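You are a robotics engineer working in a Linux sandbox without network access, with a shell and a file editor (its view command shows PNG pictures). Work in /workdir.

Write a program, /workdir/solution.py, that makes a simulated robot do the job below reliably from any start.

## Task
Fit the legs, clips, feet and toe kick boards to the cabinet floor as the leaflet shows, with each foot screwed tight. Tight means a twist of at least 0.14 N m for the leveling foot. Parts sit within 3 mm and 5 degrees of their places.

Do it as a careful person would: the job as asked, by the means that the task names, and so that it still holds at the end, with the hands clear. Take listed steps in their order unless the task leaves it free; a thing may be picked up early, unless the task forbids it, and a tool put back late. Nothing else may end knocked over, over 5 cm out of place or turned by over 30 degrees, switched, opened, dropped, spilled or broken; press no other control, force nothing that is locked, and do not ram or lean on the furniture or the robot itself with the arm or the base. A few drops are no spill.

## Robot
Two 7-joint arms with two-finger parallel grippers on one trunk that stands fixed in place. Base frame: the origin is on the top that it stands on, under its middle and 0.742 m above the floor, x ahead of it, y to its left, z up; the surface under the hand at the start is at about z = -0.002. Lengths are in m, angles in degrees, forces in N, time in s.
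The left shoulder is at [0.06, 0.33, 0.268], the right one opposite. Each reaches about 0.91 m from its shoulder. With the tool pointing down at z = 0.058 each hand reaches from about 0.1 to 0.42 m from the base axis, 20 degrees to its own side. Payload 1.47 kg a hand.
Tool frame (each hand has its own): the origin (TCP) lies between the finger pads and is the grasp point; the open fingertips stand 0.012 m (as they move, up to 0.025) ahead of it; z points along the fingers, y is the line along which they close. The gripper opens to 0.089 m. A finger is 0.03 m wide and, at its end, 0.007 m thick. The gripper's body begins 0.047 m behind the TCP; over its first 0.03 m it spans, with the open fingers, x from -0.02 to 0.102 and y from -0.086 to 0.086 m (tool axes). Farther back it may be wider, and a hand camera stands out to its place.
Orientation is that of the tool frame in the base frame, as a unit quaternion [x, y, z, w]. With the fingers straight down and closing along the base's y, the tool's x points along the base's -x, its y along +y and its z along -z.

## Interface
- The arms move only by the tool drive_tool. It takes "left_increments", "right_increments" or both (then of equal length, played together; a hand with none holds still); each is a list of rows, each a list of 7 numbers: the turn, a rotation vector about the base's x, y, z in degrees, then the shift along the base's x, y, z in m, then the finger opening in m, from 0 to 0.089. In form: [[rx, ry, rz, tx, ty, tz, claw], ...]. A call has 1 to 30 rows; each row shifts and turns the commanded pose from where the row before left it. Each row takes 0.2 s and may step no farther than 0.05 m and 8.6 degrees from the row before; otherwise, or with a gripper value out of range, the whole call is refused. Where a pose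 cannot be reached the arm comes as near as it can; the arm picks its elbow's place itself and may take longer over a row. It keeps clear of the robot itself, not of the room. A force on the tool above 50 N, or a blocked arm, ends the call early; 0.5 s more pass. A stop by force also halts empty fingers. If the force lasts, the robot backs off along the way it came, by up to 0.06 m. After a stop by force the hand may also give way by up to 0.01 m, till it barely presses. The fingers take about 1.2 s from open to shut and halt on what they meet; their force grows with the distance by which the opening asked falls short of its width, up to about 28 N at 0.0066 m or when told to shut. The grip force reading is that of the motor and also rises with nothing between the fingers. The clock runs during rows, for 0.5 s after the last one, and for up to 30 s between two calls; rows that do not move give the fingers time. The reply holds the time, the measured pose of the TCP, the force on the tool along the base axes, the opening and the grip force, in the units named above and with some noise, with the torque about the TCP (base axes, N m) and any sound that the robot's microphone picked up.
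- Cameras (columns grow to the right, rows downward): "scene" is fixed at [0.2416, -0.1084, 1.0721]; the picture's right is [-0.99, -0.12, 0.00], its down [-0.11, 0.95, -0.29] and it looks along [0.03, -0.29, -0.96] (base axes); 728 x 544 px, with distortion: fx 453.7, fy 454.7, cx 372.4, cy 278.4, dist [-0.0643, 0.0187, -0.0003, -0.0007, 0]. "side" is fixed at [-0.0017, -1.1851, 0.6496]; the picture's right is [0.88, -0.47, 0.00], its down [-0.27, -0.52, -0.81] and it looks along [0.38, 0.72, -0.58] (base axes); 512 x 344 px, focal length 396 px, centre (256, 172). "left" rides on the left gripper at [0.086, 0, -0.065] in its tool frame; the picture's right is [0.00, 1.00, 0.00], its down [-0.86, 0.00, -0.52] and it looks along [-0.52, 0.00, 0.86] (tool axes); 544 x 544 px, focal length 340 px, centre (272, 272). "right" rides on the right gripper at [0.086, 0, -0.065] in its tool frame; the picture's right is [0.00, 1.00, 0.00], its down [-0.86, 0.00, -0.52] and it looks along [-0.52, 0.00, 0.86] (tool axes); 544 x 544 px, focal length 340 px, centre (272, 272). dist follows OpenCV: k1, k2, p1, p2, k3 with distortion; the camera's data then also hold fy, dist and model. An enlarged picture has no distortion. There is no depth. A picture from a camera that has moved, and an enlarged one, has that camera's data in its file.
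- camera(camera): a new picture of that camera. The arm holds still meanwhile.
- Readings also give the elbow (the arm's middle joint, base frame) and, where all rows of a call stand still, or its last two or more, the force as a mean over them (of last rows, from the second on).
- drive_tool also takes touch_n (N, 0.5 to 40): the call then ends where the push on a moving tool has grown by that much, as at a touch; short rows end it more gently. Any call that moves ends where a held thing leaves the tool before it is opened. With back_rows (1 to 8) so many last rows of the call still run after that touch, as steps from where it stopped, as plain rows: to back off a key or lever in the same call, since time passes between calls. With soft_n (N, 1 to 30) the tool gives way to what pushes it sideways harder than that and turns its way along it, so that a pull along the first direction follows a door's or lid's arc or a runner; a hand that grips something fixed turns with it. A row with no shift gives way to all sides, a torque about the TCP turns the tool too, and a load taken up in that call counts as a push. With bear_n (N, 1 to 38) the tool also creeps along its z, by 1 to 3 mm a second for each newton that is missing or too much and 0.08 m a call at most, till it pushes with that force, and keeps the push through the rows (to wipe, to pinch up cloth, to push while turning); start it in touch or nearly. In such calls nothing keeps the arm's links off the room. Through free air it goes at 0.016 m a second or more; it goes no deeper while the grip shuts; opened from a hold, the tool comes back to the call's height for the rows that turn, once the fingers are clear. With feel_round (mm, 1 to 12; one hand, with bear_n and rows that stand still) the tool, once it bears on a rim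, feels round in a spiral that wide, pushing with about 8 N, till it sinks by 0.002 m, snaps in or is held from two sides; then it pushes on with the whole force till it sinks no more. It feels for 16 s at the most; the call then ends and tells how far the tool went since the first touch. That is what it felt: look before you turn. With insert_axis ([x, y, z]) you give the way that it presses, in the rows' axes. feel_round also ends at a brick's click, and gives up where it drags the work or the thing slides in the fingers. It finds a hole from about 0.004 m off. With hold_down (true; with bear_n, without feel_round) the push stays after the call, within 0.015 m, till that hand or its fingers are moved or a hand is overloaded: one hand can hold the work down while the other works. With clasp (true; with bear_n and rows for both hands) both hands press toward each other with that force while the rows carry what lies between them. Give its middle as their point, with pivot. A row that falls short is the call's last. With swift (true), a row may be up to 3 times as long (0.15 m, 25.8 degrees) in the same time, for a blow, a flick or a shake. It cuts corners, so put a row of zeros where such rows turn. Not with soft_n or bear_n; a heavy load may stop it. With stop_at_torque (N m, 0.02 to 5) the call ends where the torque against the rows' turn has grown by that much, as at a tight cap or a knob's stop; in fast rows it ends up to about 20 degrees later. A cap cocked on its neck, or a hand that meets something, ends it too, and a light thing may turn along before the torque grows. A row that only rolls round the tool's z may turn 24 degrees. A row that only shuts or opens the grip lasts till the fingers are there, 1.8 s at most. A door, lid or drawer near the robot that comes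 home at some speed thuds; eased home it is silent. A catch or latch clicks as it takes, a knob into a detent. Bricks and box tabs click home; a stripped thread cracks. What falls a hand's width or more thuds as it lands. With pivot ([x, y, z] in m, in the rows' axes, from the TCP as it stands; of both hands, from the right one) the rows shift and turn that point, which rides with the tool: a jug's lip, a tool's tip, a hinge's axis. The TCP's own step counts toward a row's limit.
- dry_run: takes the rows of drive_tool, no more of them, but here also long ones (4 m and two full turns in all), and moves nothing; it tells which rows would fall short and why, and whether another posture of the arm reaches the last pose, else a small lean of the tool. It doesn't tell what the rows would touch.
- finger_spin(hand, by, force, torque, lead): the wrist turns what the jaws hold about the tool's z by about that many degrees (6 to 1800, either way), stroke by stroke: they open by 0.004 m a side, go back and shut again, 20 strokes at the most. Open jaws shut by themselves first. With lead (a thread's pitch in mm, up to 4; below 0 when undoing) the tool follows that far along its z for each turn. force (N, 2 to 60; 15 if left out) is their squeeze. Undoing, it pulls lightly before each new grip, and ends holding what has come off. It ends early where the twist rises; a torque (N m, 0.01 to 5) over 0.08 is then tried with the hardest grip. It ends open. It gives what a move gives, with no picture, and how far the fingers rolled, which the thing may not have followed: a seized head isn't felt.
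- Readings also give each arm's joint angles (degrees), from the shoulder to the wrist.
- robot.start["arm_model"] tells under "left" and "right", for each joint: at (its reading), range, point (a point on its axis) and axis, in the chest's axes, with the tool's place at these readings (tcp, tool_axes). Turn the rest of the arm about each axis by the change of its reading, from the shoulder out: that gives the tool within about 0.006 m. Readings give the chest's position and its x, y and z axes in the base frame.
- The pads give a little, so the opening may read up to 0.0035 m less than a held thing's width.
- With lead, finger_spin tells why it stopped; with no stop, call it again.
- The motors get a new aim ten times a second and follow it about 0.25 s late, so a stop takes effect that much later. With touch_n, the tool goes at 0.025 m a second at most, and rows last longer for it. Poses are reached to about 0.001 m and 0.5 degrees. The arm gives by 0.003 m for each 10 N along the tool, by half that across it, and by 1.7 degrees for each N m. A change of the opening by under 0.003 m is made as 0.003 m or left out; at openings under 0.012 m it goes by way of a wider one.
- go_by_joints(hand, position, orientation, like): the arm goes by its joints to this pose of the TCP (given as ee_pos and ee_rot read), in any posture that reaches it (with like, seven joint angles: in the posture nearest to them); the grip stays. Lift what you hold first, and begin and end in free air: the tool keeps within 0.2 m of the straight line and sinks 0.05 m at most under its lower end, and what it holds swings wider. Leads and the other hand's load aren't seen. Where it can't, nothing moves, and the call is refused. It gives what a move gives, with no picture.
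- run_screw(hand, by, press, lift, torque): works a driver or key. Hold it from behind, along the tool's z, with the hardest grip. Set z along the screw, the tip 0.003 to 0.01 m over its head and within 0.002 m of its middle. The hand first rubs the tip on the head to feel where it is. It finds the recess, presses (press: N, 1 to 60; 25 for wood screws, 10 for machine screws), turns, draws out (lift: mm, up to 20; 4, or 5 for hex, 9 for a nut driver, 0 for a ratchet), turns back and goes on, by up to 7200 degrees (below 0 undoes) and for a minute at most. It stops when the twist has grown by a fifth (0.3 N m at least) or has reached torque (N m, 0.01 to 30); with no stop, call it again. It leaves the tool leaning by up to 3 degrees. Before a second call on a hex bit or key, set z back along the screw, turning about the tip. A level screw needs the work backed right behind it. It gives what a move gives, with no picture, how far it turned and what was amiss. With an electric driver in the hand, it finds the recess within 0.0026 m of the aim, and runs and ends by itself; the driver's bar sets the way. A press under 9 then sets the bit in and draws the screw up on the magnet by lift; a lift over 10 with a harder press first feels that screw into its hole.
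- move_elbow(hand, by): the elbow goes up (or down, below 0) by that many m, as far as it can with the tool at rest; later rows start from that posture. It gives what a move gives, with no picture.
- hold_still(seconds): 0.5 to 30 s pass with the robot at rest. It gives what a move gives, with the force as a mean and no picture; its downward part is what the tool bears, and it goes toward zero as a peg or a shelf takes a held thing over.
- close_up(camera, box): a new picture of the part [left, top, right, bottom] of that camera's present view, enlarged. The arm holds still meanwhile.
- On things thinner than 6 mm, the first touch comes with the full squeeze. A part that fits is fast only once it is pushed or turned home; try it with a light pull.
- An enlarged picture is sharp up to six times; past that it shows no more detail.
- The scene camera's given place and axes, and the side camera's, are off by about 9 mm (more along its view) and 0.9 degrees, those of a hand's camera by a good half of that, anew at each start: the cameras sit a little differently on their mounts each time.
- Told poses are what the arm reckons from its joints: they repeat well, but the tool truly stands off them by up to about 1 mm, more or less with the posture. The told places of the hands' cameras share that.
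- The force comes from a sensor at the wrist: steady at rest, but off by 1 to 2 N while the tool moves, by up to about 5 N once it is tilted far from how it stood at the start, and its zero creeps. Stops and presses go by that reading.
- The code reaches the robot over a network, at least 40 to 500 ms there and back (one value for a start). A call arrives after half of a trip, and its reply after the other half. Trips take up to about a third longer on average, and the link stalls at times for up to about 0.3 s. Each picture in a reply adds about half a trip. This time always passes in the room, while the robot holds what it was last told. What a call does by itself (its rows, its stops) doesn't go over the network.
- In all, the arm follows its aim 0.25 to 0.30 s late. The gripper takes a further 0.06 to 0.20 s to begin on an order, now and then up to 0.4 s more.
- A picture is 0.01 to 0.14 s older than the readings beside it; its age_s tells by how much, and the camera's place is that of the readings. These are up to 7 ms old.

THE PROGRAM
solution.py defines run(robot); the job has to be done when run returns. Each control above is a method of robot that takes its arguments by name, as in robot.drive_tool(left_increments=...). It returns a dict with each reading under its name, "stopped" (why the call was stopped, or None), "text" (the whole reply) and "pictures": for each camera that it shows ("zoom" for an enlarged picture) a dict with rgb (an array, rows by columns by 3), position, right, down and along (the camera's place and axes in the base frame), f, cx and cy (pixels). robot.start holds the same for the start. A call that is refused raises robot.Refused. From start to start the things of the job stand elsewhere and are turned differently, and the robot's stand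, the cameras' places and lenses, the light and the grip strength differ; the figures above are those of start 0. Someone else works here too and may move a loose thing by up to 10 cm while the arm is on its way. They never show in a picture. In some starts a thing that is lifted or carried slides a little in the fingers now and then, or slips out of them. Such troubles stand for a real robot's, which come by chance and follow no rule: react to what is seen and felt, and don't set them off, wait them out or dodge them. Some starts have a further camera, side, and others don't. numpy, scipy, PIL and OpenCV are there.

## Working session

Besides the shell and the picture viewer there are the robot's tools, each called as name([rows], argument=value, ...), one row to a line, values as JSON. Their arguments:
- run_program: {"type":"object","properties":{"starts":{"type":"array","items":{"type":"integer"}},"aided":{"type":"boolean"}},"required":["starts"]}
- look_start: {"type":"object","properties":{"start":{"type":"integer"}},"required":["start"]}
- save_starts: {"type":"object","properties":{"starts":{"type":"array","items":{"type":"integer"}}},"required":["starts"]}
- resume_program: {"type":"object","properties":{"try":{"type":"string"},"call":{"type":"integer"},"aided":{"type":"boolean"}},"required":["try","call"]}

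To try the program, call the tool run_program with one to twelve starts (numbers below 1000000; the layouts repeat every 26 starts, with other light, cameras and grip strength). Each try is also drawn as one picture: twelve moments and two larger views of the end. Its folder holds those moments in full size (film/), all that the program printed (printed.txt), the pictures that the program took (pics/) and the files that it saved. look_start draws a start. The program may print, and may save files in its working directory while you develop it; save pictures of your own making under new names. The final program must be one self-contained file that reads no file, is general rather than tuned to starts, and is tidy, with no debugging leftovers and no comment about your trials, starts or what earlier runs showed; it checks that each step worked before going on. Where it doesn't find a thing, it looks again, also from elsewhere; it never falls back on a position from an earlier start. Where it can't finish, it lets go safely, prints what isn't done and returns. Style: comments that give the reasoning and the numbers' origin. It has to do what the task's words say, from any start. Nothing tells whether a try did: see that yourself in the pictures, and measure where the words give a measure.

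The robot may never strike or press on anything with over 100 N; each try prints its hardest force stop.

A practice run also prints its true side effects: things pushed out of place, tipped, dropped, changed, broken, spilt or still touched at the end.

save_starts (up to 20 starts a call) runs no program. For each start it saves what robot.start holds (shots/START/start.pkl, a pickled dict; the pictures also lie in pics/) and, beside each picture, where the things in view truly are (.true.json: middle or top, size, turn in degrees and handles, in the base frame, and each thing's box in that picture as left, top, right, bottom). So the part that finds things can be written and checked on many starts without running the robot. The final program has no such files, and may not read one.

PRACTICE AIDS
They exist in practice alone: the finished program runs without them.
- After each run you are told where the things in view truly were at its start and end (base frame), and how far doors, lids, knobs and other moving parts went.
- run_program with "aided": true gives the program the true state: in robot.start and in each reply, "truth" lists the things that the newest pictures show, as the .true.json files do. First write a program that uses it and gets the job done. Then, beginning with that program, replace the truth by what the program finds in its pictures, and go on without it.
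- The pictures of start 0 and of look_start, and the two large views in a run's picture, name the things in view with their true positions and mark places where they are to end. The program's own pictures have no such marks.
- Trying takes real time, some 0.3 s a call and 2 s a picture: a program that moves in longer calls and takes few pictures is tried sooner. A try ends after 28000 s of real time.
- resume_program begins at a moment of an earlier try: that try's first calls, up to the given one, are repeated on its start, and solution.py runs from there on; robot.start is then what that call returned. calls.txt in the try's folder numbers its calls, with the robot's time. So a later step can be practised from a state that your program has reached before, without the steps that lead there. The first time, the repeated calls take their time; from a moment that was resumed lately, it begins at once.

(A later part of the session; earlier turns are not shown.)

```bash
cd /workdir && cat src/30_parts.py src/40_vision.py
```

```text
# ---------------------------------------------------------------- the things of the job

def edges_of(block, rounding=0.0, hollow=False):
    """Points on a block's edges: each with the normals of the two faces that meet there, the
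    radius by which the edge is rounded, and whether it shows other than as an outline.
    Of a hollow, only the rim round its mouth is given."""
    x, y, z = np.eye(3)
    core = block.half - rounding
    rows = []
    if block.round:
        around = turn('z', np.linspace(0, 360, int(10 + block.half[0]), False))[:, :3, 0]
        for out, up in itertools.product(around, (z,) if hollow else (z, -z)):
            rows.append([*(out + up) * core, *(-out if hollow else out), *up, rounding, 1])
        if not hollow:
            for a, b, height in itertools.product((x, -x), (y, -y), (-0.6, -0.2, 0.2, 0.6)):
                rows.append([*z * core * height, *a, *b, block.half[0], 0])
    else:
        for a, b in itertools.combinations((x, -x, y, -y, -z, z), 2):
            along = np.cross(a, b) * core
            if along.any() and (b is z or not hollow):
                count = int(1.7 * norm(along) ** 0.5)
                for share in (2 * np.arange(count) + 1) / count - 1:
                    rows.append([*(a + b) * core + 0.93 * share * along,
                                 *(-a if hollow else a), *b, rounding, 1])
    rows = np.array(rows)
    rotation = block.pose[:3, :3].T
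    return np.c_[apply(block.pose, rows[:, :3]), rows[:, 3:6] @ rotation,
                 rows[:, 6:9] @ rotation, rows[:, 9:]]


def square_ring(outer, inner, low, high):
    wall = box((outer - inner) / 2, outer, low, high, (outer + inner) / 4)
    return [wall.at(turn('z', angle)) for angle in (0, 90, 180, 270)]


class Kind:
    """The shape and looks of one kind of thing.

    marks: points on its top, by colour.  rests: the ways it can lie, as turns from upright.
    spins: how many turns about its z leave it alike.  twins: moves that leave it nearly alike.
    """

    def __init__(self, name, count, colour, blocks, edges, holes=(), marks=None, rests=(),
                 spins=1, twins=()):
        self.name, self.count, self.colour, self.blocks = name, count, colour, blocks
        self.spins, self.twins = spins, twins
        edges = np.vstack(edges)
        # Where one block carries on another's face there is no edge to be seen.
        beside = edges[:, :3] + (edges[:, 9:10] + 0.6) * edges[:, 3:6] - 0.3 * edges[:, 6:9]
        self.edges = np.vstack([edges[self.distance(beside) > 0],
                                *[edges_of(hole, hollow=True) for hole in holes]])
        self.skin = np.vstack([edges_of(block)[:, :3] for block in blocks])
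        low, high = self.skin.min(0), self.skin.max(0)
        self.middle, self.size = (low + high) / 2, (high - low).max()
        self.rests = [self.resting(rest) for rest in (np.eye(4), *rests)]
        self.layings = [self.resting(rest) for rest in (np.eye(4), *rests) if not rest[2, 3]]
        self.grain = max(3.0, self.size / 55)  # The step of the coarse search.
        # Random points, brought to the surface along the slope of the distance.
        points = np.random.default_rng(0).uniform(low - 2, high + 2, (9000, 3))
        for hole in holes:
            points = points[(hole.distance(points) > 2) | (not hole.round)]
        points = points[np.abs(self.distance(points) - 1) < 1][:400]
        depth = self.distance(points)[:, None]
        normals = unit(self.distance(points[:, None] + 0.01 * np.eye(3)) - depth)
        self.marks = {colour: (points - depth * normals, normals)}
        for key, at in (marks or {}).items():
            self.marks[key] = np.array(at, float), np.tile([0, 0, 1], (len(at), 1))

    def distance(self, points):
        return np.min([block.distance(points) for block in self.blocks], 0)

    def resting(self, rotation):
        """Its pose when turned like this on a table, with its middle over the origin."""
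        x, y, _ = rotation[:3, :3] @ self.middle
        return shift(-x, -y, -(self.skin @ rotation[2, :3]).min()) @ rotation

    def outline(self, pose, eye):
        """The edge points that show from the eye, and the way out across each edge."""
        eye = apply(inv(pose), eye)[0]
        centres, a, b, radii, creases = np.split(self.edges, [3, 6, 9, 10], 1)
        sight = unit(eye - centres)
        faces = sum((normal * sight).sum(1, keepdims=True) > 0 for normal in (a, b))
        across = unit(np.cross(np.cross(a, b), sight))
        across *= np.sign((across * (a + b)).sum(1, keepdims=True) + 1e-9)
        out = np.where(faces == 1, across, unit(a + b))
        points = centres + radii * out
        hidden = self.hides(np.vstack([points + out, centres + (radii + 0.7) * (a + b) * creases]),
                            eye).reshape(2, -1).all(0)
        shows = ((faces == 1) | (faces * creases == 2))[:, 0] & ~hidden
        return apply(pose, points[shows]), across[shows] @ pose[:3, :3].T

    def tops(self, colour, pose, eye):
        """The marks that face up and show from the eye. Side faces mirror the green mat."""
        points, normals = self.marks[colour]
        points = (points + 0.5 * normals)[normals @ pose[2, :3] > 0.4]
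        return apply(pose, points[~self.hides(points, apply(inv(pose), eye)[0])])

    def hides(self, points, eye):
        return np.any([block.hides(points, eye, 0.2) for block in self.blocks], 0)

    def balls(self, pose):
        return np.c_[apply(pose, self.skin[::2]), np.zeros(len(self.skin[::2]))]


# All sizes were measured in close-ups of the parts. Each kind's frame is under its middle when
# it stands upright; the clip's is under the middle of its square.
SOCKETS = [shift(x, y, 21) for x in (-90, 90) for y in (-52.3, 52.3)]
EYE = 33.0  # From the middle of a clip's square to its eye, along x.
PIN = 16.0  # From a board's mid-plane to its pins, along y.


def make_floor():
    panel, plate, socket = box(260, 230, 0, 18), box(68, 50, -3, 0), box(42, 42, 0, 18)
    screws = [cylinder(7, 0, 1, x).at(place) for place in SOCKETS for x in (-28, 28)]
    blocks = [panel, *[block.at(place) for place in SOCKETS for block in (plate, socket)]]
    marks = {'wood': list(itertools.product((-120, -30, 30, 120), (-105, 0, 105), [18])),
             'black': [place[:3, 3] + [x, y, 9] for place in SOCKETS
                       for x in (-12, 12) for y in (-12, 12)]}
    return Kind('cabinet floor', 1, 'wood', blocks, [edges_of(block) for block in blocks], screws,
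                marks, spins=2)


def make_leg():
    bar = box(30, 30, 0, 85)
    return Kind('leg', 4, 'grey', [bar], [edges_of(bar, 1.5)],
                holes=[cylinder(19.5, 84, 85), cylinder(16.5, 60, 84.6)],
                rests=[turn('y', 90)], spins=4, twins=[shift(z=85) @ turn('y', 180)])


def make_clip():
    neck, eye = box(8, 10, 0, 14, 23), cylinder(15.6, 0, 14, EYE)
    edges = [edges_of(block) for block in (box(40.2, 40.2, 0, 14), neck, eye)]
    flip = shift(z=14) @ turn('x', 180)
    holes = [hole.at(side) for side in (np.eye(4), flip)
             for hole in (box(31.2, 31.2, 0, 14), cylinder(8.2, 0, 13.6, EYE))]
    return Kind('clip', 4, 'white', [*square_ring(40.2, 31.2, 0, 14), neck, eye], edges, holes,
                rests=[turn('y', -90), turn('x', 90), turn('x', -90)])


def make_foot():
    head, stem, tip = cylinder(43.8, 22.5, 35), cylinder(14.6, 3, 22.5), cylinder(9, 0, 3)
    # It can also lie on rim and tip, stand on its rim like a wheel, or lie on its head.
    return Kind('foot', 4, 'black', [head, stem, tip], [edges_of(head, 1), edges_of(stem, 1)],
                rests=[shift(z=5), turn('y', 51), turn('y', 90), turn('y', 180)], spins=24)


def make_board():
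    plank = box(260, 12, 0, 90)
    brackets = [box(10, 14.5, 38, 42, x, 13.25) for x in (-90, 90)]
    pins = [cylinder(6, 21, 38, x, PIN) for x in (-90, 90)]
    return Kind('board', 2, 'black', [plank, *brackets, *pins],
                [edges_of(block) for block in (plank, *brackets)],
                rests=[shift(z=5), turn('x', 90)], twins=[shift(12), shift(-12), turn('z', 180)])


def make_holder():
    bar = box(44, 260, 0, 26)
    holes = [cylinder(18, 5, 26, 0, y) for y in (-108, -36, 36, 108)]
    return Kind('foot holder', 1, 'wood', [bar], [edges_of(bar)], holes, spins=2,
                twins=[shift(y=72), shift(y=-72)])


def make_stand():
    rails = [box(150, 15, 0, 17, 0, y) for y in (-14.5, 14.5)]
    return Kind('board stand', 2, 'wood', rails, [edges_of(rail) for rail in rails], spins=2)


def make_leaflet():
    base = box(420, 193, 0, 3)
    sheet = box(420, 3, 0, 302).at(shift(y=-95, z=1) @ turn('x', -29))
    ribs = [box(4, 96 - y, 0, 1.6 * (y + 96), x, (96 + y) / 2)
            for x in (-140, 140) for y in (-50, 0, 30)]
    return Kind('leaflet', 4, 'white', [base, sheet, *ribs], [edges_of(base), edges_of(sheet)],
                twins=[shift(25), shift(-25)])


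FLOOR, LEG, CLIP, FOOT, BOARD = make_floor(), make_leg(), make_clip(), make_foot(), make_board()
HOLDER, STAND, LEAFLET = make_holder(), make_stand(), make_leaflet()

# Where the leaflet puts each part, in the cabinet floor's frame and in the leaflet's order: the
# clips lie on the sockets with their eyes to the long edges, and the boards' pins drop into these.
SEATS = {LEG: SOCKETS,
         CLIP: [place @ shift(z=18) @ turn('z', 90 * np.sign(place[1, 3])) for place in SOCKETS],
         FOOT: [place @ shift(z=65) for place in SOCKETS],
         BOARD: [turn('z', side) @ shift(0, -52.3 - EYE - PIN, 18) for side in (0, 180)]}


class Thing:
    def __init__(self, kind, pose):
        self.kind, self.pose = kind, pose
        self.seat = None  # Once it is set in: its place in the cabinet floor's frame.
        self.home = False  # Whether it was felt to be right down, or tight.

    def blocks(self):
        return [block.at(self.pose) for block in self.kind.blocks]

    def middle(self):
        return apply(self.pose, self.kind.middle)[0]
# ---------------------------------------------------------------- seeing

# Colours as ranges of log(red / green), log(blue / green) and log(green), less the green mat's:
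# that takes out the light and the camera's cast. Read from pictures of each material.
COLOURS = {'mat': ((-0.10, -0.05, -1.0), (0.05, 0.03, 0.4)),
           'wood': ((0.18, -0.45, -0.8), (0.50, -0.14, 0.8)),
           'black': ((0.13, 0.03, -3.0), (0.25, 0.14, 0.05)),
           'grey': ((0.11, 0.06, -0.1), (0.22, 0.14, 0.5)),
           'white': ((0.12, -0.02, 0.35), (0.25, 0.17, 1.2))}
COLOUR_FADE = np.float32([0.06, 0.05, 0.3])  # Beyond its range a colour fades out over this.
ABOVE = np.array([0, 0, 3000.0])
CORNERS = np.array(list(itertools.product((-1, 1), repeat=3)))


def tones(rgb):
    red, green, blue = cv2.split(np.log(cv2.GaussianBlur(np.float32(rgb), (0, 0), 0.9) + 4))
    return np.dstack([red - green, blue - green, green])


def faint(brightness):
    """The step in grey levels that counts as half an edge; the grain makes a third of it."""
    return 3 + 0.065 * brightness


def sample(image, pixels):
    """The image at these sub-pixel places (a 2D array of them)."""
    return cv2.remap(image, np.float32(pixels), None, cv2.INTER_LINEAR,
                     borderMode=cv2.BORDER_REPLICATE)


def told_pose(picture):
    pose = shift(*1000 * np.array(picture['position']))
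    axes = np.array([picture['right'], picture['down'], picture['along']]).T
    pose[:3, :3] = Rotation.from_matrix(axes).as_matrix()
    return pose


class Camera:
    """A hand's camera: where it is said to sit, how far it is off that, and how it shows the mat."""

    def __init__(self, picture, tool):
        self.mount = inv(tool) @ told_pose(picture)
        self.f, self.centre = picture['f'], np.array([picture['cx'], picture['cy']])
        self.error = np.eye(4)
        self.mats = []

    def mat_tone(self, tone):
        """The cast stays the same, but the exposure changes from picture to picture."""
        tone = tone[::4, ::4]
        green = (tone[..., 0] + tone[..., 1] < -0.18) & (tone[..., 0] < -0.06)
        if green.mean() > 0.15 or not self.mats:
            self.mats.append(np.median(tone[green], 0))
        return np.float32([*np.median(self.mats, 0)[:2], self.mats[-1][2]])


class View:
    """A picture, with the robot's own parts (balls) marked in it."""

    def __init__(self, picture, camera, balls):
        self.camera, self.told = camera, told_pose(picture)
        # The told centre counts from the picture's corner, OpenCV from its first pixel's middle.
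        self.f, self.centre = picture['f'], np.array([picture['cx'], picture['cy']]) - 0.5
        self.shape = picture['rgb'].shape[1::-1]
        tone = tones(picture['rgb'])
        self.tone = tone - camera.mat_tone(tone)
        # Grey parts can be just as bright as the mat, so hue gets more weight than brightness.
        mix = np.float32([[0.33, 0.33, 0.33], [1.5, -1.5, 0], [0, -0.8, 0.8]])
        self.image = cv2.GaussianBlur(np.float32(picture['rgb']), (0, 0), 0.7) @ mix.T
        self.balls = balls
        self.mark_robot()

    def mark_robot(self):
        self.robot_depth = np.full(self.tone.shape[:2], 1e4, np.float32)
        pixels, depths = self.project(self.balls[:, :3])
        for i in np.argsort(-depths):
            radius = 1.15 * self.balls[i, 3]
            if depths[i] > 2 * radius and np.abs(pixels[i]).max() < 5000:
                cv2.circle(self.robot_depth, tuple(map(int, pixels[i])),
                           int(radius * self.f / depths[i]), float(depths[i]), -1)

    def pose(self):
        return self.told @ self.camera.error

    def project(self, points):
        pose = self.pose()
        local = (points - pose[:3, 3]) @ pose[:3, :3]
        return local[..., :2] / np.maximum(local[..., 2:], 1) * self.f + self.centre, local[..., 2]

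    def sees(self, points, blocks=()):
        """Which points are in the picture and hidden neither by the robot nor by these blocks."""
        pixels, depths = self.project(points)
        seen = ((pixels > 4) & (pixels < np.subtract(self.shape, 5))).all(1) & (depths > 20)
        if seen.any():
            seen &= depths < sample(self.robot_depth, pixels[None].round())[0]
            eye, middle = self.pose()[:3, 3], points.mean(0)
            line, spread = unit(middle - eye), norm(points - middle, axis=1).max()
            for block in blocks:
                off = block.pose[:3, 3] - eye
                if norm(off - off @ line * line) < spread + norm(block.half):
                    seen &= ~block.hides(points, eye, -0.5)
        return seen

    def likeness(self, colour, pixels=None):
        """From 0 to 1, how well the picture has this colour: all over, or at these places."""
        tone = self.tone if pixels is None else sample(self.tone, pixels)
        low, high = np.float32(COLOURS[colour])
        beyond = np.maximum(low - tone, tone - high) / COLOUR_FADE
        return np.clip(1 - np.maximum(np.maximum(beyond[..., 0], beyond[..., 1]), beyond[..., 2]),
                       0, 1)

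    def outline(self, kind, pose, blocks):
        if not self.sees(apply(pose, kind.skin[::7])).any():
            return (), ()
        points, across = kind.outline(pose, self.pose()[:3, 3])
        seen = self.sees(points, blocks)
        return points[seen], across[seen]

    def evidence(self, kind, known, table):
        """For the coarse search, a small picture and the matrix that projects into it. It holds
        the kind's colour, the heading of level edges (as cosine and sine of twice the angle) and
        a weight, which is 0 on the robot and on what the known things account for."""
        weight = self.robot_depth > 5000
        for thing in known:
            covered = np.zeros(weight.shape, np.uint8)
            for block in thing.blocks():
                pixels, depths = self.project(apply(block.pose, block.half * CORNERS))
                if depths.min() > 10 and block.pose[2, 3] > table:
                    cv2.fillConvexPoly(covered, cv2.convexHull(np.int32(pixels)), 1)
            if kind.colour not in thing.kind.marks and thing.kind is not LEAFLET:
                covered[cv2.dilate(self.likeness(kind.colour), np.ones((7, 7))) > 0.5] = 0
            weight &= cv2.dilate(covered, np.ones((3, 3))) == 0
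        pose = self.pose()
        size = min(int(self.shape[0] * (pose[2, 3] - table) / self.f * 2 / kind.grain), 544)
        scale = size / self.shape[0]
        image, like, weight = (cv2.resize(np.float32(each), None, fx=scale, fy=scale,
                                          interpolation=cv2.INTER_AREA)
                               for each in (self.image, self.likeness(kind.colour), weight))
        f, (cx, cy) = self.f * scale, (self.centre + 0.5) * scale - 0.5
        v, u = np.indices(like.shape, np.float32)[..., None]
        du, dv = cv2.Sobel(image, -1, 1, 0) / 4, cv2.Sobel(image, -1, 0, 1) / 4
        right, down, along = np.complex64(pose[0, :3] + 1j * pose[1, :3])
        edge = ((du * right + dv * down - (du * (u - cx) + dv * (v - cy)) / f * along) ** 2).sum(2)
        edge /= np.abs(edge) + faint(image[..., 0]) ** 2
        return (np.float32(np.dstack([like, edge.real, edge.imag, weight > 0]) * weight[..., None]),
                np.array([[f, 0, cx], [0, f, cy], [0, 0, 1]]) @ inv(pose)[:3])

    def find_edges(self, points, across, colour, reach):
        """For each point: how far across (mm) the picture's edge is, how clear it is (0 to 1)
        and how large a pixel is there. Near edges with the thing's colour inside are preferred."""
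        pixel = self.project(points)[1] / self.f
        reach = np.maximum(reach, 2.5 * pixel)
        count = int(np.clip(np.median(reach / pixel), 5, 30))
        steps = np.arange(-count - 1, count + 2) / count
        offsets = steps * reach[:, None]
        pixels = self.project(points[:, None] + offsets[..., None] * across[:, None])[0]
        # The contrast over two pixels, averaged along the edge to quieten the grain.
        way = unit(pixels[:, -1:] - pixels[:, :1])
        side = 2 * way[..., ::-1] * [1, -1]
        span = way * np.maximum(reach / count / pixel, 1)[:, None, None]
        contrast = norm(sum(sample(self.image, pixels + k * side + span)
                            - sample(self.image, pixels + k * side - span)
                            for k in (-1, 0, 1)), axis=2) / 3
        before, here, after = contrast[:, :-2], contrast[:, 1:-1], contrast[:, 2:]
        weak = faint(sample(self.image, pixels[:, 1:-1])[..., 0])
        clear = (here >= before) * (here > after) * here ** 2 / (here ** 2 + weak ** 2)
        inside = self.likeness(colour, pixels[:, 1:-1] - 1.5 * span)
        pick = (clear * (0.5 + inside) * np.exp(-1.5 * steps[1:-1] ** 2)).argmax(1)
        pick = np.arange(len(points)), pick
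        peak = (before - after)[pick] / (2 * (before + after - 2 * here)[pick] - 1e-6)
        return offsets[:, 1:-1][pick] + np.clip(peak, -1, 1) * reach / count, clear[pick], pixel


def levers(frame, points, across):
    """How far each point goes across its edge for a unit step in each of a frame's six ways."""
    points, across = (points - frame[:3, 3]) @ frame[:3, :3], across @ frame[:3, :3]
    return np.c_[across, np.radians(np.cross(points, across))]


def fit(kind, pose, views, blocks, play, reaches, frame=None, cameras=()):
    """Moves a thing till its edges lie on those in the views (Gauss-Newton), and returns its pose.

    play: how far off it may be in the six ways of `frame` (by default level, at its middle).
    reaches: how far to look for edges in each round.  cameras: their errors are fitted too.
    """
    frame = shift(*Thing(kind, pose).middle()) if frame is None else frame
    # The task gives a hand camera's error as about 5 mm and 0.5 degrees.
    firmness = np.concatenate([play, *[(4, 4, 4, 0.5, 0.5, 0.5)] * len(cameras)]) ** -2.0
    state = np.concatenate([np.zeros(6), *[step_to(np.eye(4), each.error) for each in cameras]])
    in_frame = inv(frame) @ pose
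    for reach in reaches:
        rows, misses, weights, scales = [], [], [], []
        for view in views:
            points, across = view.outline(kind, pose, blocks)
            if len(points) < 8:
                continue
            miss, clear, pixel = view.find_edges(points, across, kind.colour, reach)
            rows.append(np.hstack([levers(frame, points, across),
                                   *[-levers(view.pose(), points, across) * (each is view.camera)
                                     for each in cameras]]))
            misses.append(miss)
            # An edge is found to about a pixel, and the shapes are right to about 0.3 mm.
            weights.append(clear / (pixel ** 2 + 0.3 ** 2))
            scales.append(np.maximum(reach / 3, 0.7 * pixel))
        if not rows:
            break
        rows = np.vstack(rows)
        misses, weights, scales = map(np.concatenate, (misses, weights, scales))
        step = np.zeros(len(state))
        for width in (3, 1.5, 1, 1):  # Edges that disagree with the rest count less and less.
            weighted = rows.T * weights / (1 + ((misses - rows @ step) / scales / width) ** 2) ** 2
            step = np.linalg.solve(weighted @ rows + np.diag(firmness),
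                                   weighted @ misses - firmness * state)
        state += step
        pose = frame @ moved(np.eye(4), state[:6]) @ in_frame
        for camera, error in zip(cameras, state[6:].reshape(-1, 6)):
            camera.error = moved(np.eye(4), error)
    return pose


def match(kind, pose, views, blocks, rough=False):
    """From 0 to 1, how well the views show the thing there: edges in place, and colours right."""
    slack = kind.grain * (0.75 if rough else 0.25)
    colours = {colour: [] for colour in kind.marks}
    # Edges are summed by their heading, so that one long line doesn't pass for a whole outline.
    # A handful of points proves nothing either, so ten misses are added.
    found, wanted = np.zeros((2, 2)), 5 * np.eye(2)
    for view in views:
        points, across = view.outline(kind, pose, blocks)
        if len(points) < 8:
            continue
        miss, clear, pixel = view.find_edges(points, across, kind.colour, 2 * slack)
        hits = clear * np.exp(-0.5 * (miss / np.maximum(pixel, slack)) ** 2)
        found += across[:, :2].T * hits @ across[:, :2]
        wanted += across[:, :2].T @ across[:, :2]
        for colour in kind.marks:
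            marks = kind.tops(colour, pose, view.pose()[:3, 3])
            marks = marks[view.sees(marks, blocks)]
            if len(marks):
                colours[colour].extend(view.likeness(colour, view.project(marks[None])[0])[0])
    shares = [np.mean(values) for values in colours.values() if values] or [0]
    return np.sqrt(abs(det(found)) / det(wanted)) * np.mean(shares)


def guesses(kind, views, known, table, area):
    """For each way that a kind of thing can lie, its likeliest poses in an area (two corners).

    The views are laid over each other on level planes. On the plane through a real edge or top
    face they agree, and there the thing's outline is tried at each place and heading.
    """
    grain = kind.grain
    rim = int(kind.size * 0.75 / grain) + 2
    low = np.array(area[0]) - rim * grain
    nx, ny = (np.subtract(area[1], area[0]) / grain).astype(int) + 1
    evidence = [view.evidence(kind, known, table) for view in views]

    @functools.cache
    def plane(level):
        grid = np.array([[grain, 0, low[0]], [0, grain, low[1]],
                         [0, 0, table + level * grain], [0, 0, 1]])
        *sums, weight = cv2.split(sum(
            cv2.warpPerspective(image, lens @ grid, (nx + 2 * rim, ny + 2 * rim),
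                                flags=cv2.INTER_LINEAR | cv2.WARP_INVERSE_MAP)
            for image, lens in evidence))
        return np.array(sums) / (weight + 0.5)

    def at(points):
        for i, j, level in np.round(points / grain).astype(int) + [rim, rim, 0]:
            yield plane(level)[:, j:j + ny, i:i + nx]

    for rest in kind.rests:
        points, across = kind.outline(rest, ABOVE)
        tops = kind.tops(kind.colour, rest, ABOVE)[:24]
        some = np.random.default_rng(0).permutation(len(points))[:70]
        period = 360 / kind.spins if abs(rest[2, 2]) > 0.99 else 360
        best, best_yaw = np.zeros((2, ny, nx), np.float32)
        for yaw in np.arange(0, period, np.degrees(3 * grain / kind.size)):
            spin = turn('z', yaw)
            angles = np.float32(2 * (np.arctan2(across[some, 1], across[some, 0]) + np.radians(yaw)))
            edges = sum(cell[1] * np.cos(angle) + cell[2] * np.sin(angle)
                        for cell, angle in zip(at(apply(spin, points[some])), angles)) / len(some)
            score = edges * sum(cell[0] for cell in at(apply(spin, tops))) / len(tops)
            best_yaw[score > best] = yaw
            best = np.maximum(best, score)
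        peaks = np.argwhere((best == cv2.dilate(best, np.ones((7, 7)))) & (best > 0.04))
        yield [shift(area[0][0] + i * grain, area[0][1] + j * grain, table)
               @ turn('z', float(best_yaw[j, i])) @ rest
               for j, i in peaks[np.argsort(-best[tuple(peaks.T)])[:80]]]
```

```bash
cd /workdir && cat src/45_scene.py src/50_motion.py
```

```text
# ---------------------------------------------------------------- what is where

# What stands on the table at the robot's own place, sized from pictures: the camera pole with
# its foot and bracket, and each arm's flange and cable plug.
FIXTURES = [cylinder(104, -20, 48, -5), box(185, 56, -20, 104, -30),
            cylinder(46, 0, 1000).at(shift(-8, 0, 100) @ turn('y', -11.7))]
FIXTURES += [block for y in (-330, 330)
             for block in (cylinder(128, -20, 25, 60, y), box(70, 70, -20, 110, -5, y))]

WORK_AREA = (-70, -950), (560, 560)  # As far as the arms reach with the tool down.
FRONT_AREA = (400, -950), (800, 900)  # Behind the work, where the leaflets are propped up.
CONVINCING = 0.3  # Real things match by 0.4 to 0.8, chance likenesses by less than this.
ON_TABLE = 1, 1, 0, 0, 0, 1  # In which of the six ways a thing on the table can be off.


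class Scene:
    """The things on the table, as last seen."""

    def __init__(self):
        self.things = []
        self.table = 0.0
        self.floor = None
        self.unseen = [box(600, 2400, 0, 275, 740)]  # Room for leaflets, till they are found.

    def all(self, kind):
        return [thing for thing in self.things if thing.kind is kind]

    def loose(self, kind):
        return [thing for thing in self.all(kind) if thing.seat is None]

    def free_seats(self, kind):
        return [seat for seat in SEATS[kind]
                if not any(thing.seat is seat for thing in self.things)]

    def blocks(self, *without):
        return FIXTURES + self.unseen + [block for thing in self.things if thing not in without
                                         for block in thing.blocks()]

    def obstacles(self, *without):
        return self.blocks(*without) + [box(3000, 3000, -99, self.table - 1)]

    def skyline(self, *without):
        """What long moves avoid: also the height of a board all over, since things get moved."""
        return self.blocks(*without) + [box(3000, 3000, -99, self.table + 100)]

    def move(self, thing, pose):
        thing.pose = pose
        for fitted in self.things if thing is self.floor else ():
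            if fitted.seat is not None:
                fitted.pose = pose @ fitted.seat

    def confirm(self, thing, views):
        """Whether the views show a thing about where it was; if so, its pose is updated."""
        score, pose = settle(thing.kind, thing.pose, views, self.blocks(thing))
        if score > CONVINCING:
            self.move(thing, pose)
        return score > CONVINCING

    def taken(self, kind, pose):
        """Whether a known thing is already where this one would be."""
        tops = kind.tops(kind.colour, pose, pose[:3, 3] + ABOVE)
        alike = [block for thing in self.all(kind) for block in thing.blocks()]
        return (np.mean(clearance(tops[:, None], np.zeros(1), self.blocks()) < 2) > 0.3
                or np.mean(clearance(apply(pose, kind.skin)[:, None], np.zeros(1), alike) < 1) > 0.05)

    def search(self, kind, views, area, level=0):
        """Adds the things of a kind that the views show and that aren't known yet."""
        missing = kind.count - len(self.all(kind))
        found = []
        for poses in guesses(kind, views, self.things, self.table + level, area) if missing else ():
            poses = [pose for pose in poses if not self.taken(kind, pose)][:15]
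            poses.sort(key=lambda pose: -match(kind, pose, views, self.blocks(), rough=True))
            for pose in poses[:missing + 2]:
                best = settle(kind, pose, views, self.blocks())
                for twin in kind.twins if best[0] > CONVINCING / 2 else ():
                    best = max(best, settle(kind, best[1] @ twin, views, self.blocks()), key=first)
                found.append(best)
        for score, pose in sorted(found, key=first, reverse=True):
            if (score > CONVINCING and len(self.all(kind)) < kind.count
                    and not self.taken(kind, pose)):
                self.things.append(Thing(kind, pose))
        if 0 < kind.count - len(self.all(kind)) < missing:
            self.search(kind, views, area, level)  # Clear finds may have crowded out faint ones.


def settle(kind, pose, views, blocks):
    """From a rough pose on the table to the best one near it; returns its match first."""
    reaches = kind.grain * np.array([2, 1.5, 1, 0.5, 0.3])
    pose = fit(kind, pose, views, blocks, 3 * np.array(ON_TABLE) + 0.003, reaches)
    score = match(kind, pose, views, blocks)
    if kind in SEATS and score > CONVINCING / 2:
        # A part may lean on something. With three more ways to fit it always matches a bit better.
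        leaning = fit(kind, pose, views, blocks, [3] * 6, reaches[1:])
        better = match(kind, leaning, views, blocks)
        if better > 1.15 * score:
            return better, leaning
    return score, pose
# ---------------------------------------------------------------- moving

# The least clearances. The tool reaches a pose to 1 mm and things are located to about 1 mm; the
# elbow gets only to within some degrees of the posture asked; and the robot refuses to bring a
# hand, which it takes as wide open, any nearer to its own links.
HAND_ROOM, ARM_ROOM, SELF_ROOM = 2.5, 15.0, 12.0
TRAVEL_ROOM = 22.0  # Extra on long moves, which cut corners.
# The arms' columns as the robot reckons them, sized from where dry_run refuses to go.
COLUMNS = [cylinder(width, 0, height, 60, y) for y in (-330, 330)
           for width, height in ((152, 100), (128, 160), (116, 300))]


class Mover:
    """Moves the arms clear of the things in the scene; the robot itself doesn't."""

    def __init__(self, robot, scene):
        self.robot, self.scene = robot, scene
        self.arms = [Arm('right', -1), Arm('left', 1)]
        self.random = np.random.default_rng(0)
        for arm in self.arms:
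            arm.read(robot.start)

    def other(self, arm):
        return self.arms[arm is self.arms[0]]

    def call(self, control, **arguments):
        try:
            reply = getattr(self.robot, control)(**arguments)
        except self.robot.Refused as refusal:
            raise Setback(f'{control} was refused: {refusal}') from None
        for arm in self.arms if 'left_ee_pos' in reply else ():
            arm.read(reply)
        for arm in self.arms:
            if arm.held and arm.width < arm.grip.width / 2:
                lost, arm.held = arm.held, None
                lost.pose = arm.tool @ arm.hold
                raise Setback(f'a {lost.kind.name} slipped out of the fingers')
        return reply

    def drive(self, arm, *ends, pace=25.0, swing=8.0, **guards):
        """Straight tool moves through these poses, `pace` mm or `swing` degrees a row at most.
        Returns whether one of the guards (options of drive_tool) ended them."""
        rows = []
        for start, end in zip((arm.tool, *ends), ends):
            step = step_to(start, end)
            count = int(max(norm(step[:3]) / pace, norm(step[3:]) / swing) - 1e-6) + 1
            rows += [np.r_[step[3:] / count, step[:3] / count / 1000, arm.opening / 1000]] * count
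        for i in range(0, len(rows), 30):
            increments = {f'{arm.name}_increments': np.round(rows[i:i + 30], 6).tolist()}
            stopped = self.call('drive_tool', **increments, **guards)['stopped']
            if stopped and not guards:
                raise Setback(stopped)
            if stopped:
                return True
        return False

    def rise(self, arm, height, **options):
        return self.drive(arm, shift(z=height) @ arm.tool, **options)

    def roll(self, arm, angle, **options):
        """Turns the tool about the upright through it, anticlockwise from above."""
        count = int(abs(angle) / options['swing'] - 1e-6) + 1
        return self.drive(arm, *[moved(arm.tool, [0, 0, 0, 0, 0, angle * (i + 1) / count])
                                 for i in range(count)], **options)

    def fingers(self, arm, opening):
        arm.opening = opening
        self.drive(arm, arm.tool)

    def room(self, arm, postures, balls, blocks):
        """For each posture, the clearance to spare with these balls in the hand."""
        frames = arm.frames(postures)
        tools = frames[:, 6]
        open_hand = hand_balls(WIDEST)
        bulk = np.vstack([open_hand, balls[balls[:, 3] == 0]])  # A held thing is given as points.
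        hand = apply(tools, bulk[:, :3]), bulk[:, 3]
        other = self.other(arm)
        there = other.frames(other.joints)
        other_hand = apply(there[:, 6], open_hand[::3, :3]), open_hand[::3, 3]
        links = arm.shells(frames, range(1, 6))
        wrist, shoulder = arm.shells(frames, (4, 5)), arm.shells(frames, (0, 1))
        own = np.min([clearance(*hand, COLUMNS),
                      ball_gap(*hand, *arm.shells(frames, range(1, 5))),
                      ball_gap(*wrist, *shoulder) - SELF_ROOM,
                      ball_gap(*hand, *other.shells(there)),
                      ball_gap(*links, *other.shells(there)) - ARM_ROOM,
                      ball_gap(*links, *other_hand) - FAR], 0)
        return np.min([own - SELF_ROOM, clearance(*links, blocks) - ARM_ROOM,
                       clearance(apply(tools, balls[:, :3]), balls[:, 3], blocks) - HAND_ROOM], 0)

    def reach(self, arm, poses, balls, blocks):
        """A joint path for a straight move from the first pose to the last, and the clearance that
        it has to spare; or None. It is worked out backward, since the end is the tight part."""
        postures = arm.postures(poses[-1])
        # With joints 3 and 5 near zero the elbow is up and the wrist far from its stops.
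        strain = (np.abs(postures) @ [0.05, 0, 0.3, 0, 0.1, 0, 0]
                  + np.maximum(np.abs(postures[:, [3, 6]]) - [172, 150], 0) @ [3, 1])
        for batch in np.array_split(np.argsort(strain), len(strain) // 50 + 1):
            room = self.room(arm, postures[batch], balls, blocks) if len(batch) else batch
            order = np.argsort(strain[batch] - 2 * np.minimum(room, TRAVEL_ROOM))
            for posture in postures[batch[order[room[order] >= 0]]][:20:4]:
                path = arm.follow(posture, poses[0])
                spare = -1 if path is None else self.room(arm, path, balls, blocks).min()
                if spare >= 0:
                    return path[::-1], spare
        return None

    def route(self, arm, goal, balls, blocks):
        """The postures to pass on the way to `goal`: the shortest clear chain through random
        ones round both ends, most of them with the hand higher up."""
        start = arm.joints
        nodes = start + self.random.choice([0, 0.5, 1], (240, 1)) * (goal - start)
        nodes += (self.random.normal([0, -15, 0, -25, 0, 35, 0], [20, 20, 10, 25, 20, 25, 40],
                                     nodes.shape) * self.random.uniform(0.2, 1.2, (240, 1)))
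        nodes = np.clip(nodes, LOWEST + 10, HIGHEST - 10)
        downward = arm.frames(nodes)[:, 6, 2, 2] < -0.5
        ends = self.room(arm, [start, goal], balls, blocks)

        def clear(a, b):
            way = np.linspace(a, b, int(np.abs(b - a).max() / 3) + 2)
            # A tight end is left gradually: a quarter mm more for each degree away from it.
            needed = [spare - 3 + np.abs(way - end).max(1) / 4
                      for end, spare in zip((start, goal), ends)]
            return (self.room(arm, way, balls, blocks)
                    >= np.minimum(np.min(needed, 0), TRAVEL_ROOM)).all()

        if clear(start, goal):
            return [goal]
        roomy = self.room(arm, nodes, balls, blocks) > min(TRAVEL_ROOM, ends.min() + 10)
        nodes = np.vstack([start, goal, nodes[downward & roomy]])
        # A stop on the way takes as long as 40 degrees of travel.
        costs = np.abs(nodes[:, None] - nodes).max(2) + 40
        checked = set()
        while len(checked) < 400:
            before = dijkstra(costs, indices=1, return_predecessors=True)[1]
            chain = [0]
            while chain[-1] > 1 or len(chain) == 1:
                chain.append(before[chain[-1]])
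            if chain[-1] < 0:
                break
            for a, b in zip(chain, chain[1:]):
                if (a, b) not in checked:
                    checked.add((a, b))
                    if not clear(nodes[a], nodes[b]):
                        costs[a, b] = costs[b, a] = np.inf
                        break
            else:
                return list(nodes[chain[1:]])
        raise Setback(f'the {arm.name} arm has no clear way')

    def travel(self, arm, goal):
        """Goes by the joints to a posture, with whatever the hand holds. The arms take turns."""
        if goal is not arm.parked:
            self.park(self.other(arm))
        stops = self.route(arm, goal, arm.load(), self.scene.skyline(arm.held))
        while stops:
            tools = arm.frames(np.linspace(arm.joints, stops[0], 9))[:, 6]
            way = tools[:, :3, 3]
            # go_by_joints takes another way if the tool strays 200 mm or sags 50 mm on this one.
            strays = norm(np.cross(way - way[0], unit(way[-1] - way[0])), axis=1).max()
            if strays > 150 or way[:, 2].min() < way[[0, -1], 2].min() - 35:
                stops.insert(0, (arm.joints + stops[0]) / 2)
                continue
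            stopped = self.call(
                'go_by_joints', hand=arm.name, position=(way[-1] / 1000).tolist(),
                orientation=Rotation.from_matrix(tools[-1, :3, :3]).as_quat().tolist(),
                like=(stops.pop(0) * arm.signs).tolist())['stopped']
            if stopped:
                raise Setback(stopped)
        self.call('hold_still', seconds=0.5)  # The call returns before the arm is quite at rest.

    def park(self, arm):
        if apart(arm.tool, arm.frames(arm.parked)[0, 6]) > 20:
            self.travel(arm, arm.parked)

    def roll_room(self, arm, posture, way, balls, blocks):
        """How many degrees the tool can roll from this posture; `way` is 1 or -1."""
        tool, postures = arm.frames(posture)[0, 6], [posture]
        for angle in range(10, 330, 10):
            path = arm.follow(postures[-1], moved(tool, [0, 0, 0, 0, 0, way * angle]))
            if path is None:
                break
            postures.append(path[-1])
        room = self.room(arm, postures, balls, blocks)
        return 10 * int(np.argmin(np.r_[room[1:] >= min(room[0], 0), False]))
```

```bash
cd /workdir && cat src/60_looking.py src/70_grips.py
```

```text
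# ---------------------------------------------------------------- looking

# Places for the hand cameras (x, y, z) with the tool's yaw and lean. Between them they show all
# that the arms can reach from at least three sides, also behind boards and beside the arms' feet.
STATIONS = {
    'right': [(110, -660, 430, -90, 20), (330, -770, 450, -130, 20), (320, -610, 420, 170, 20),
              (540, -640, 520, -100, 20), (520, -380, 520, -20, 20), (320, -460, 420, 0, 15),
              (320, -290, 420, 70, 20), (320, -120, 420, 150, 20), (170, -90, 430, 90, 15)],
    'left': [(300, 450, 450, 20, 20), (500, 270, 520, 90, 20), (330, 200, 420, 0, 15),
             (170, 90, 430, -90, 15), (320, 40, 420, -170, 20), (480, -40, 520, -90, 20),
             (290, -200, 430, -10, 20)]}


class Watcher:
    """Keeps the scene up to date. Only the hand cameras are used: they show finer detail than the
    fixed ones, and their errors can be measured by turning them."""

    def __init__(self, mover, scene):
        self.mover, self.scene = mover, scene
        self.cameras = {arm: Camera(mover.robot.start['pictures'][arm.name], arm.tool)
                        for arm in mover.arms}
        self.overview = []

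    def picture(self, arm, point=None, span=None):
        """A view from where the hand is; given a point, enlarged to `span` mm round it."""
        camera = self.cameras[arm]
        if point is None:
            picture = self.mover.call('camera', camera=arm.name)['pictures'][arm.name]
        else:
            seen = apply(inv(arm.tool @ camera.mount @ camera.error), point)[0]
            half = min(span / 2 / seen[2] * camera.f, *camera.centre)
            middle = np.clip(camera.centre + seen[:2] / seen[2] * camera.f,
                             half, 2 * camera.centre - half)
            corners = np.r_[middle - half, middle + half].astype(int).tolist()
            picture = self.mover.call('close_up', camera=arm.name, box=corners)['pictures']['zoom']
        return View(picture, camera, np.vstack([each.balls() for each in self.mover.arms]))

    def visit(self, arm, tools):
        """The views with the tool at those of these poses that it can get to."""
        views = []
        for tool in tools:
            found = self.mover.reach(arm, [tool], arm.load(), self.scene.skyline(arm.held))
            if found:
                self.mover.travel(arm, found[0][0])
                views.append(self.picture(arm))
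        return views

    def sweep(self):
        """Views of the whole table."""
        self.overview = []
        for arm in self.mover.arms[::-1]:
            back = shift(*-self.cameras[arm].mount[:3, 3])
            self.overview += self.visit(arm, [shift(x, y, z) @ down(yaw, lean) @ back
                                              for x, y, z, yaw, lean in STATIONS[arm.name]])
        return self.overview

    def around(self, arm, point, distance, count):
        """Views of a point from up to `count` sides that differ as much as they can."""
        # The point comes above the picture's middle, where the fingers don't hide it.
        ahead = apply(self.cameras[arm].mount, distance * np.array([0, -0.25, 1]))[0]
        options = []
        for lean, yaw in itertools.product((0, -20), range(0, 360, 30)):
            tool = shift(*point) @ down(yaw, lean) @ shift(*-ahead)
            found = self.mover.reach(arm, [tool], arm.load(), self.scene.skyline(arm.held))
            if found and found[1] > TRAVEL_ROOM / 2:
                options.append((found[0][0, 6], tool))
        chosen = options[:1]
        while len(chosen) < min(count, len(options)):
            chosen.append(max(options, key=lambda option: min(
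                norm(step_to(option[1], tool)[3:]) for _, tool in chosen)))
        chosen.sort(key=first, reverse=bool(arm.joints[6] > 0))
        return self.visit(arm, [tool for _, tool in chosen])

    def feel_table(self):
        """The table's height, from a touch on the bare middle of the 18 mm cabinet floor."""
        floor = self.scene.floor
        for arm, yaw in itertools.product(self.mover.arms, range(0, 360, 30)):
            tool = floor.pose @ shift(z=18 + fingertip(0)) @ down(yaw)
            found = self.mover.reach(arm, [shift(z=140) @ tool, shift(z=18) @ tool], hand_balls(0),
                                     self.scene.obstacles())
            if found and found[1] > TRAVEL_ROOM / 2:
                self.mover.travel(arm, found[0][0])
                arm.opening = 0
                self.mover.drive(arm, shift(z=18) @ tool, pace=15)
                if not self.mover.rise(arm, -36, pace=2, touch_n=3):
                    raise Setback('the cabinet floor was not felt where it was seen')
                height = arm.tool[2, 3] - fingertip(0) - 18
                self.mover.rise(arm, 140)
                self.mover.fingers(arm, WIDEST)
                return height
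        raise Setback('the cabinet floor is out of reach')

    def calibrate(self, views, height_play):
        """Fits the cabinet floor and both cameras' errors at once: no other errors make one pose
        agree with views from all sides."""
        floor = self.scene.floor
        floor.pose = fit(FLOOR, floor.pose, views, FIXTURES, (20, 20, height_play, 0.003, 0.003, 5),
                         (16, 12, 8, 5, 3, 2, 1, 1), cameras=list(self.cameras.values()))
        self.scene.table = floor.pose[2, 3]

    def survey(self):
        """Finds the cabinet floor, the cameras' errors, the table's height and all the things."""
        scene = self.scene
        views = list(self.sweep())
        rough = next(guesses(FLOOR, views, [], scene.table, WORK_AREA))
        if not rough:
            raise Setback('the cabinet floor is not to be seen')
        scene.floor = Thing(FLOOR, rough[0])
        scene.things = [scene.floor]
        self.calibrate(views, 0.003)
        for arm in self.mover.arms[::-1]:
            views += self.around(arm, scene.floor.middle(), 290, 4)
        # A camera that sits higher on the hand looks just like a lower table; a touch tells which.
        scene.floor.pose[2, 3] = self.feel_table()
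        self.calibrate(views, 0.003)
        if match(FLOOR, scene.floor.pose, views, FIXTURES) < CONVINCING:
            raise Setback('the views of the cabinet floor do not agree')
        for view in views:
            view.mark_robot()
        scene.unseen = []
        scene.search(LEAFLET, views, FRONT_AREA)
        scene.unseen = [box(600, 800, 0, 275, 740, 860)]  # Their row goes on out of sight.
        for kind in BOARD, STAND, HOLDER, LEG, CLIP, FOOT:
            scene.search(kind, views, WORK_AREA)
# ---------------------------------------------------------------- choosing grips

GAPE = 16.0  # The fingers come down this much wider than the thing.


class Grip(namedtuple('Grip', 'tool width fits')):
    """The tool's pose in a thing's frame and the width between the pads. A grip that `fits` is
    good for fitting the thing, the others only for setting it down where it is easier to take."""

    def balls(self):
        return np.vstack([hand_balls(self.width), hand_balls(self.width + GAPE)])


def grip_at(point, yaw, lean, beyond, width, fits, aside=0):
    """A grip with the fingertips `beyond` a point of the thing and `aside` from it."""
    return Grip(shift(*point) @ down(yaw, lean) @ shift(aside, 0, beyond - fingertip(width)),
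                width, fits)


def both(*sizes):
    return [sign * size for size in sizes for sign in ((1, -1) if size else (1,))]


def clip_grips():
    """Only a square grip on the sides beside the eye can push a clip down its leg. A leaning
    finger stays back so far that its corner, 15 mm off its middle, is 2.4 mm above the table."""
    for aside, lean, (x, yaw, width), side in itertools.product(
            both(0, 10, 18), both(0, 15, 25, 35, 45), ((0, 0, 40.2), (10.4, 90, 60.9)), (0, 180)):
        beyond = (4.6 - 15 * abs(np.sin(np.radians(lean)))) / np.cos(np.radians(lean))
        # The pad's low corner has to lie well on the side face, or on the tip of the eye.
        if abs(aside - 0.35 * lean) < (11 if yaw else 19):
            yield grip_at(apply(shift(x, 0, 7) @ turn('z', yaw + side), np.array([aside, 0, 0]))[0],
                          yaw + side, lean, beyond, width, not (lean or yaw or aside))


# The handiest come first. Leaning grips get at things close to an arm's foot and at things that
# lie on their side. A foot is screwed by rolling the tool, so it has to be held along its axis.
GRIPS = {
    LEG: [grip_at((0, 0, 74), 0, lean, 24, 30, True) for lean in both(0, 20, 35, 50)]
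    + [grip_at((0, 0, 58), 0, lean, 1.5, 30, True) for lean in both(45)]
    + [grip_at((0, 0, 42), 0, lean, 11, 30, False) for lean in both(90)],
    CLIP: list(clip_grips()),
    FOOT: [grip_at((0, 0, 29), 0, lean, 4.5, 43.8, not lean and not aside, aside)
           for aside in both(0, 7) for lean in both(0, 15, 30, 51, 70, 90, 105, 120, 140)],
    BOARD: [grip_at((x, 0, 85), yaw, lean, 24, 12, True)
            for x in both(0, 25, 50, 75, 100) for lean in both(0, 15, 30) for yaw in (0, 180)],
    FLOOR: [grip_at(place[:3, 3] + [0, 0, 9], yaw, 0, 5, 42, False)
            for place in SOCKETS[:2] for yaw in (0, 90, 180, 270)]}

# How the tool gets to a thing: the thing's pose (one of those that look alike), the posture high
# above it, that at the grip, and how far apart the two are.
Approach = namedtuple('Approach', 'pose high low rise')
Plan = namedtuple('Plan', 'thing arm grip goal')


class Planner:
    def __init__(self, mover, scene, watcher):
        self.mover, self.scene, self.watcher = mover, scene, watcher

    def approaches(self, arm, thing, pose, grip):
        """The ways straight down to a thing at this pose, those with most room for the hand first."""
        poses = pose @ turn('z', np.arange(0, 360, 360 / thing.kind.spins))
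        tools, balls = poses @ grip.tool, grip.balls()
        # The fingers close about level, and the tool is at most 60 degrees off straight down.
        poses = poses[(np.abs(tools[:, 2, 1]) < 0.14) & (tools[:, 2, 2] < -0.5)]
        if not len(poses):
            return
        centres = apply(poses @ grip.tool, balls[:, :3])
        room = clearance(centres, balls[:, 3], self.scene.blocks(thing))
        roomiest = np.argsort(-np.minimum(room, 20) - clearance(centres, balls[:, 3], COLUMNS) / 4)
        obstacles = self.scene.obstacles(thing)
        for pose in poses[roomiest[room[roomiest] >= HAND_ROOM]]:
            for rise in 140, 90:  # The first lifts a thing over all others.
                tool = pose @ grip.tool
                found = self.mover.reach(arm, [shift(z=rise) @ tool, tool], balls, obstacles)
                if found:
                    yield Approach(pose, found[0][0], found[0][-1], rise)
                    break

    def approach(self, arm, thing, pose, grip):
        return next(self.approaches(arm, thing, pose, grip), None)

    def over(self, seat):
        """Just above a seat, so that the parts that form it are no obstacle to the fingertips."""
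        return shift(z=3) @ self.scene.floor.pose @ seat

    def takes(self, thing, pose, grips):
        """The arms and grips with which a thing can be taken."""
        arms = sorted(self.mover.arms, key=lambda arm: max(
            norm(arm.shoulder - each[:3, 3]) for each in (pose, self.scene.floor.pose)))
        return ((arm, grip) for grip in grips for arm in arms
                if self.approach(arm, thing, pose, grip))

    def direct(self, thing, pose):
        """A plan that brings a thing from this pose straight to a free seat, or None."""
        for arm, grip in self.takes(thing, pose, [each for each in GRIPS[thing.kind] if each.fits]):
            # Each arm leaves the other one the seats that are nearest to it.
            other = self.mover.other(arm).shoulder
            for seat in sorted(self.scene.free_seats(thing.kind),
                               key=lambda seat: -norm(self.over(seat)[:3, 3] - other)):
                if self.approach(arm, thing, self.over(seat), grip):
                    return Plan(thing, arm, grip, seat)
        return None

    def spots(self, thing):
        """Places of bare mat to set a thing down on, the roomiest first."""
        points = np.array(list(itertools.product(range(100, 500, 20), range(-860, 500, 20),
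                                                 [self.scene.table])))
        room = np.min([block.distance(points) for block in self.scene.blocks(thing)]
                      + [norm(points[:, :2] - arm.shoulder[:2], axis=1) - 150
                         for arm in self.mover.arms], 0)
        ring = turn('z', np.arange(0, 360, 30))[:, :3, 0] * (thing.kind.size / 2 + 30)
        patch = np.vstack([ring, ring / 2])
        chosen = []
        away = norm(points - self.scene.floor.middle(), axis=1)
        for i in np.argsort(away / 8 - np.minimum(room, 100 + thing.kind.size / 2)):
            if room[i] < thing.kind.size / 2 + 30 or any(norm(points[i] - each) < 70
                                                         for each in chosen):
                continue
            chosen.append(points[i])
            bare = np.zeros(len(patch))
            for view in self.watcher.overview:
                like = view.likeness('mat', view.project(points[i] + patch[None])[0])[0]
                bare += like * view.sees(points[i] + patch)
            if bare.min() > 1.5:
                yield shift(*points[i])

    def detour(self, thing):
        """A plan that sets a thing down where it can be fitted from, or at least more upright."""
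        kind = thing.kind
        takes = list(itertools.islice(self.takes(thing, thing.pose, GRIPS[kind]), 6))
        spots = list(itertools.islice(self.spots(thing), 10)) if takes else []
        fallback = None
        for rest, spot, yaw in itertools.product(kind.layings, spots, range(0, 360, 45)):
            goal = spot @ turn('z', yaw) @ rest
            for arm, grip in takes:
                if self.approach(arm, thing, goal, grip):
                    if self.direct(thing, goal):
                        return Plan(thing, arm, grip, goal)
                    if goal[2, 2] > thing.pose[2, 2] + 0.3:
                        fallback = fallback or Plan(thing, arm, grip, goal)
                    break
        return fallback

    def roomier_floor(self):
        """A plan that slides the cabinet floor away from an arm's foot, or None if it has room.
        The hand can turn freely only from 165 mm off an arm's axis; 40 mm is still in place."""
        floor = self.scene.floor
        seats = np.array([seat[:3, 3] for seat in SEATS[LEG] + SEATS[BOARD]])

        def cramp(pose):
            nearest = min(norm(apply(pose, seats)[:, :2] - arm.shoulder[:2], axis=1).min()
                          for arm in self.mover.arms)
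            return max(165 - nearest, 0) + apart(pose, floor.pose) / 10

        def gap(pose):
            return clearance(apply(pose, FLOOR.skin)[None], np.zeros(len(FLOOR.skin)),
                             self.scene.blocks(floor))[0]

        goals = [shift(*way * far) @ floor.pose for far in (10, 20, 30, 40)
                 for way in turn('z', np.arange(0, 360, 15))[:, :3, 0]]
        for goal in sorted(goals, key=cramp):
            if cramp(goal) > cramp(floor.pose) - 3:
                return None
            if gap(goal) > min(gap(floor.pose), 8):
                for arm, grip in self.takes(floor, floor.pose, GRIPS[FLOOR]):
                    if self.approach(arm, floor, goal, grip):
                        return Plan(floor, arm, grip, goal)
        return None
```

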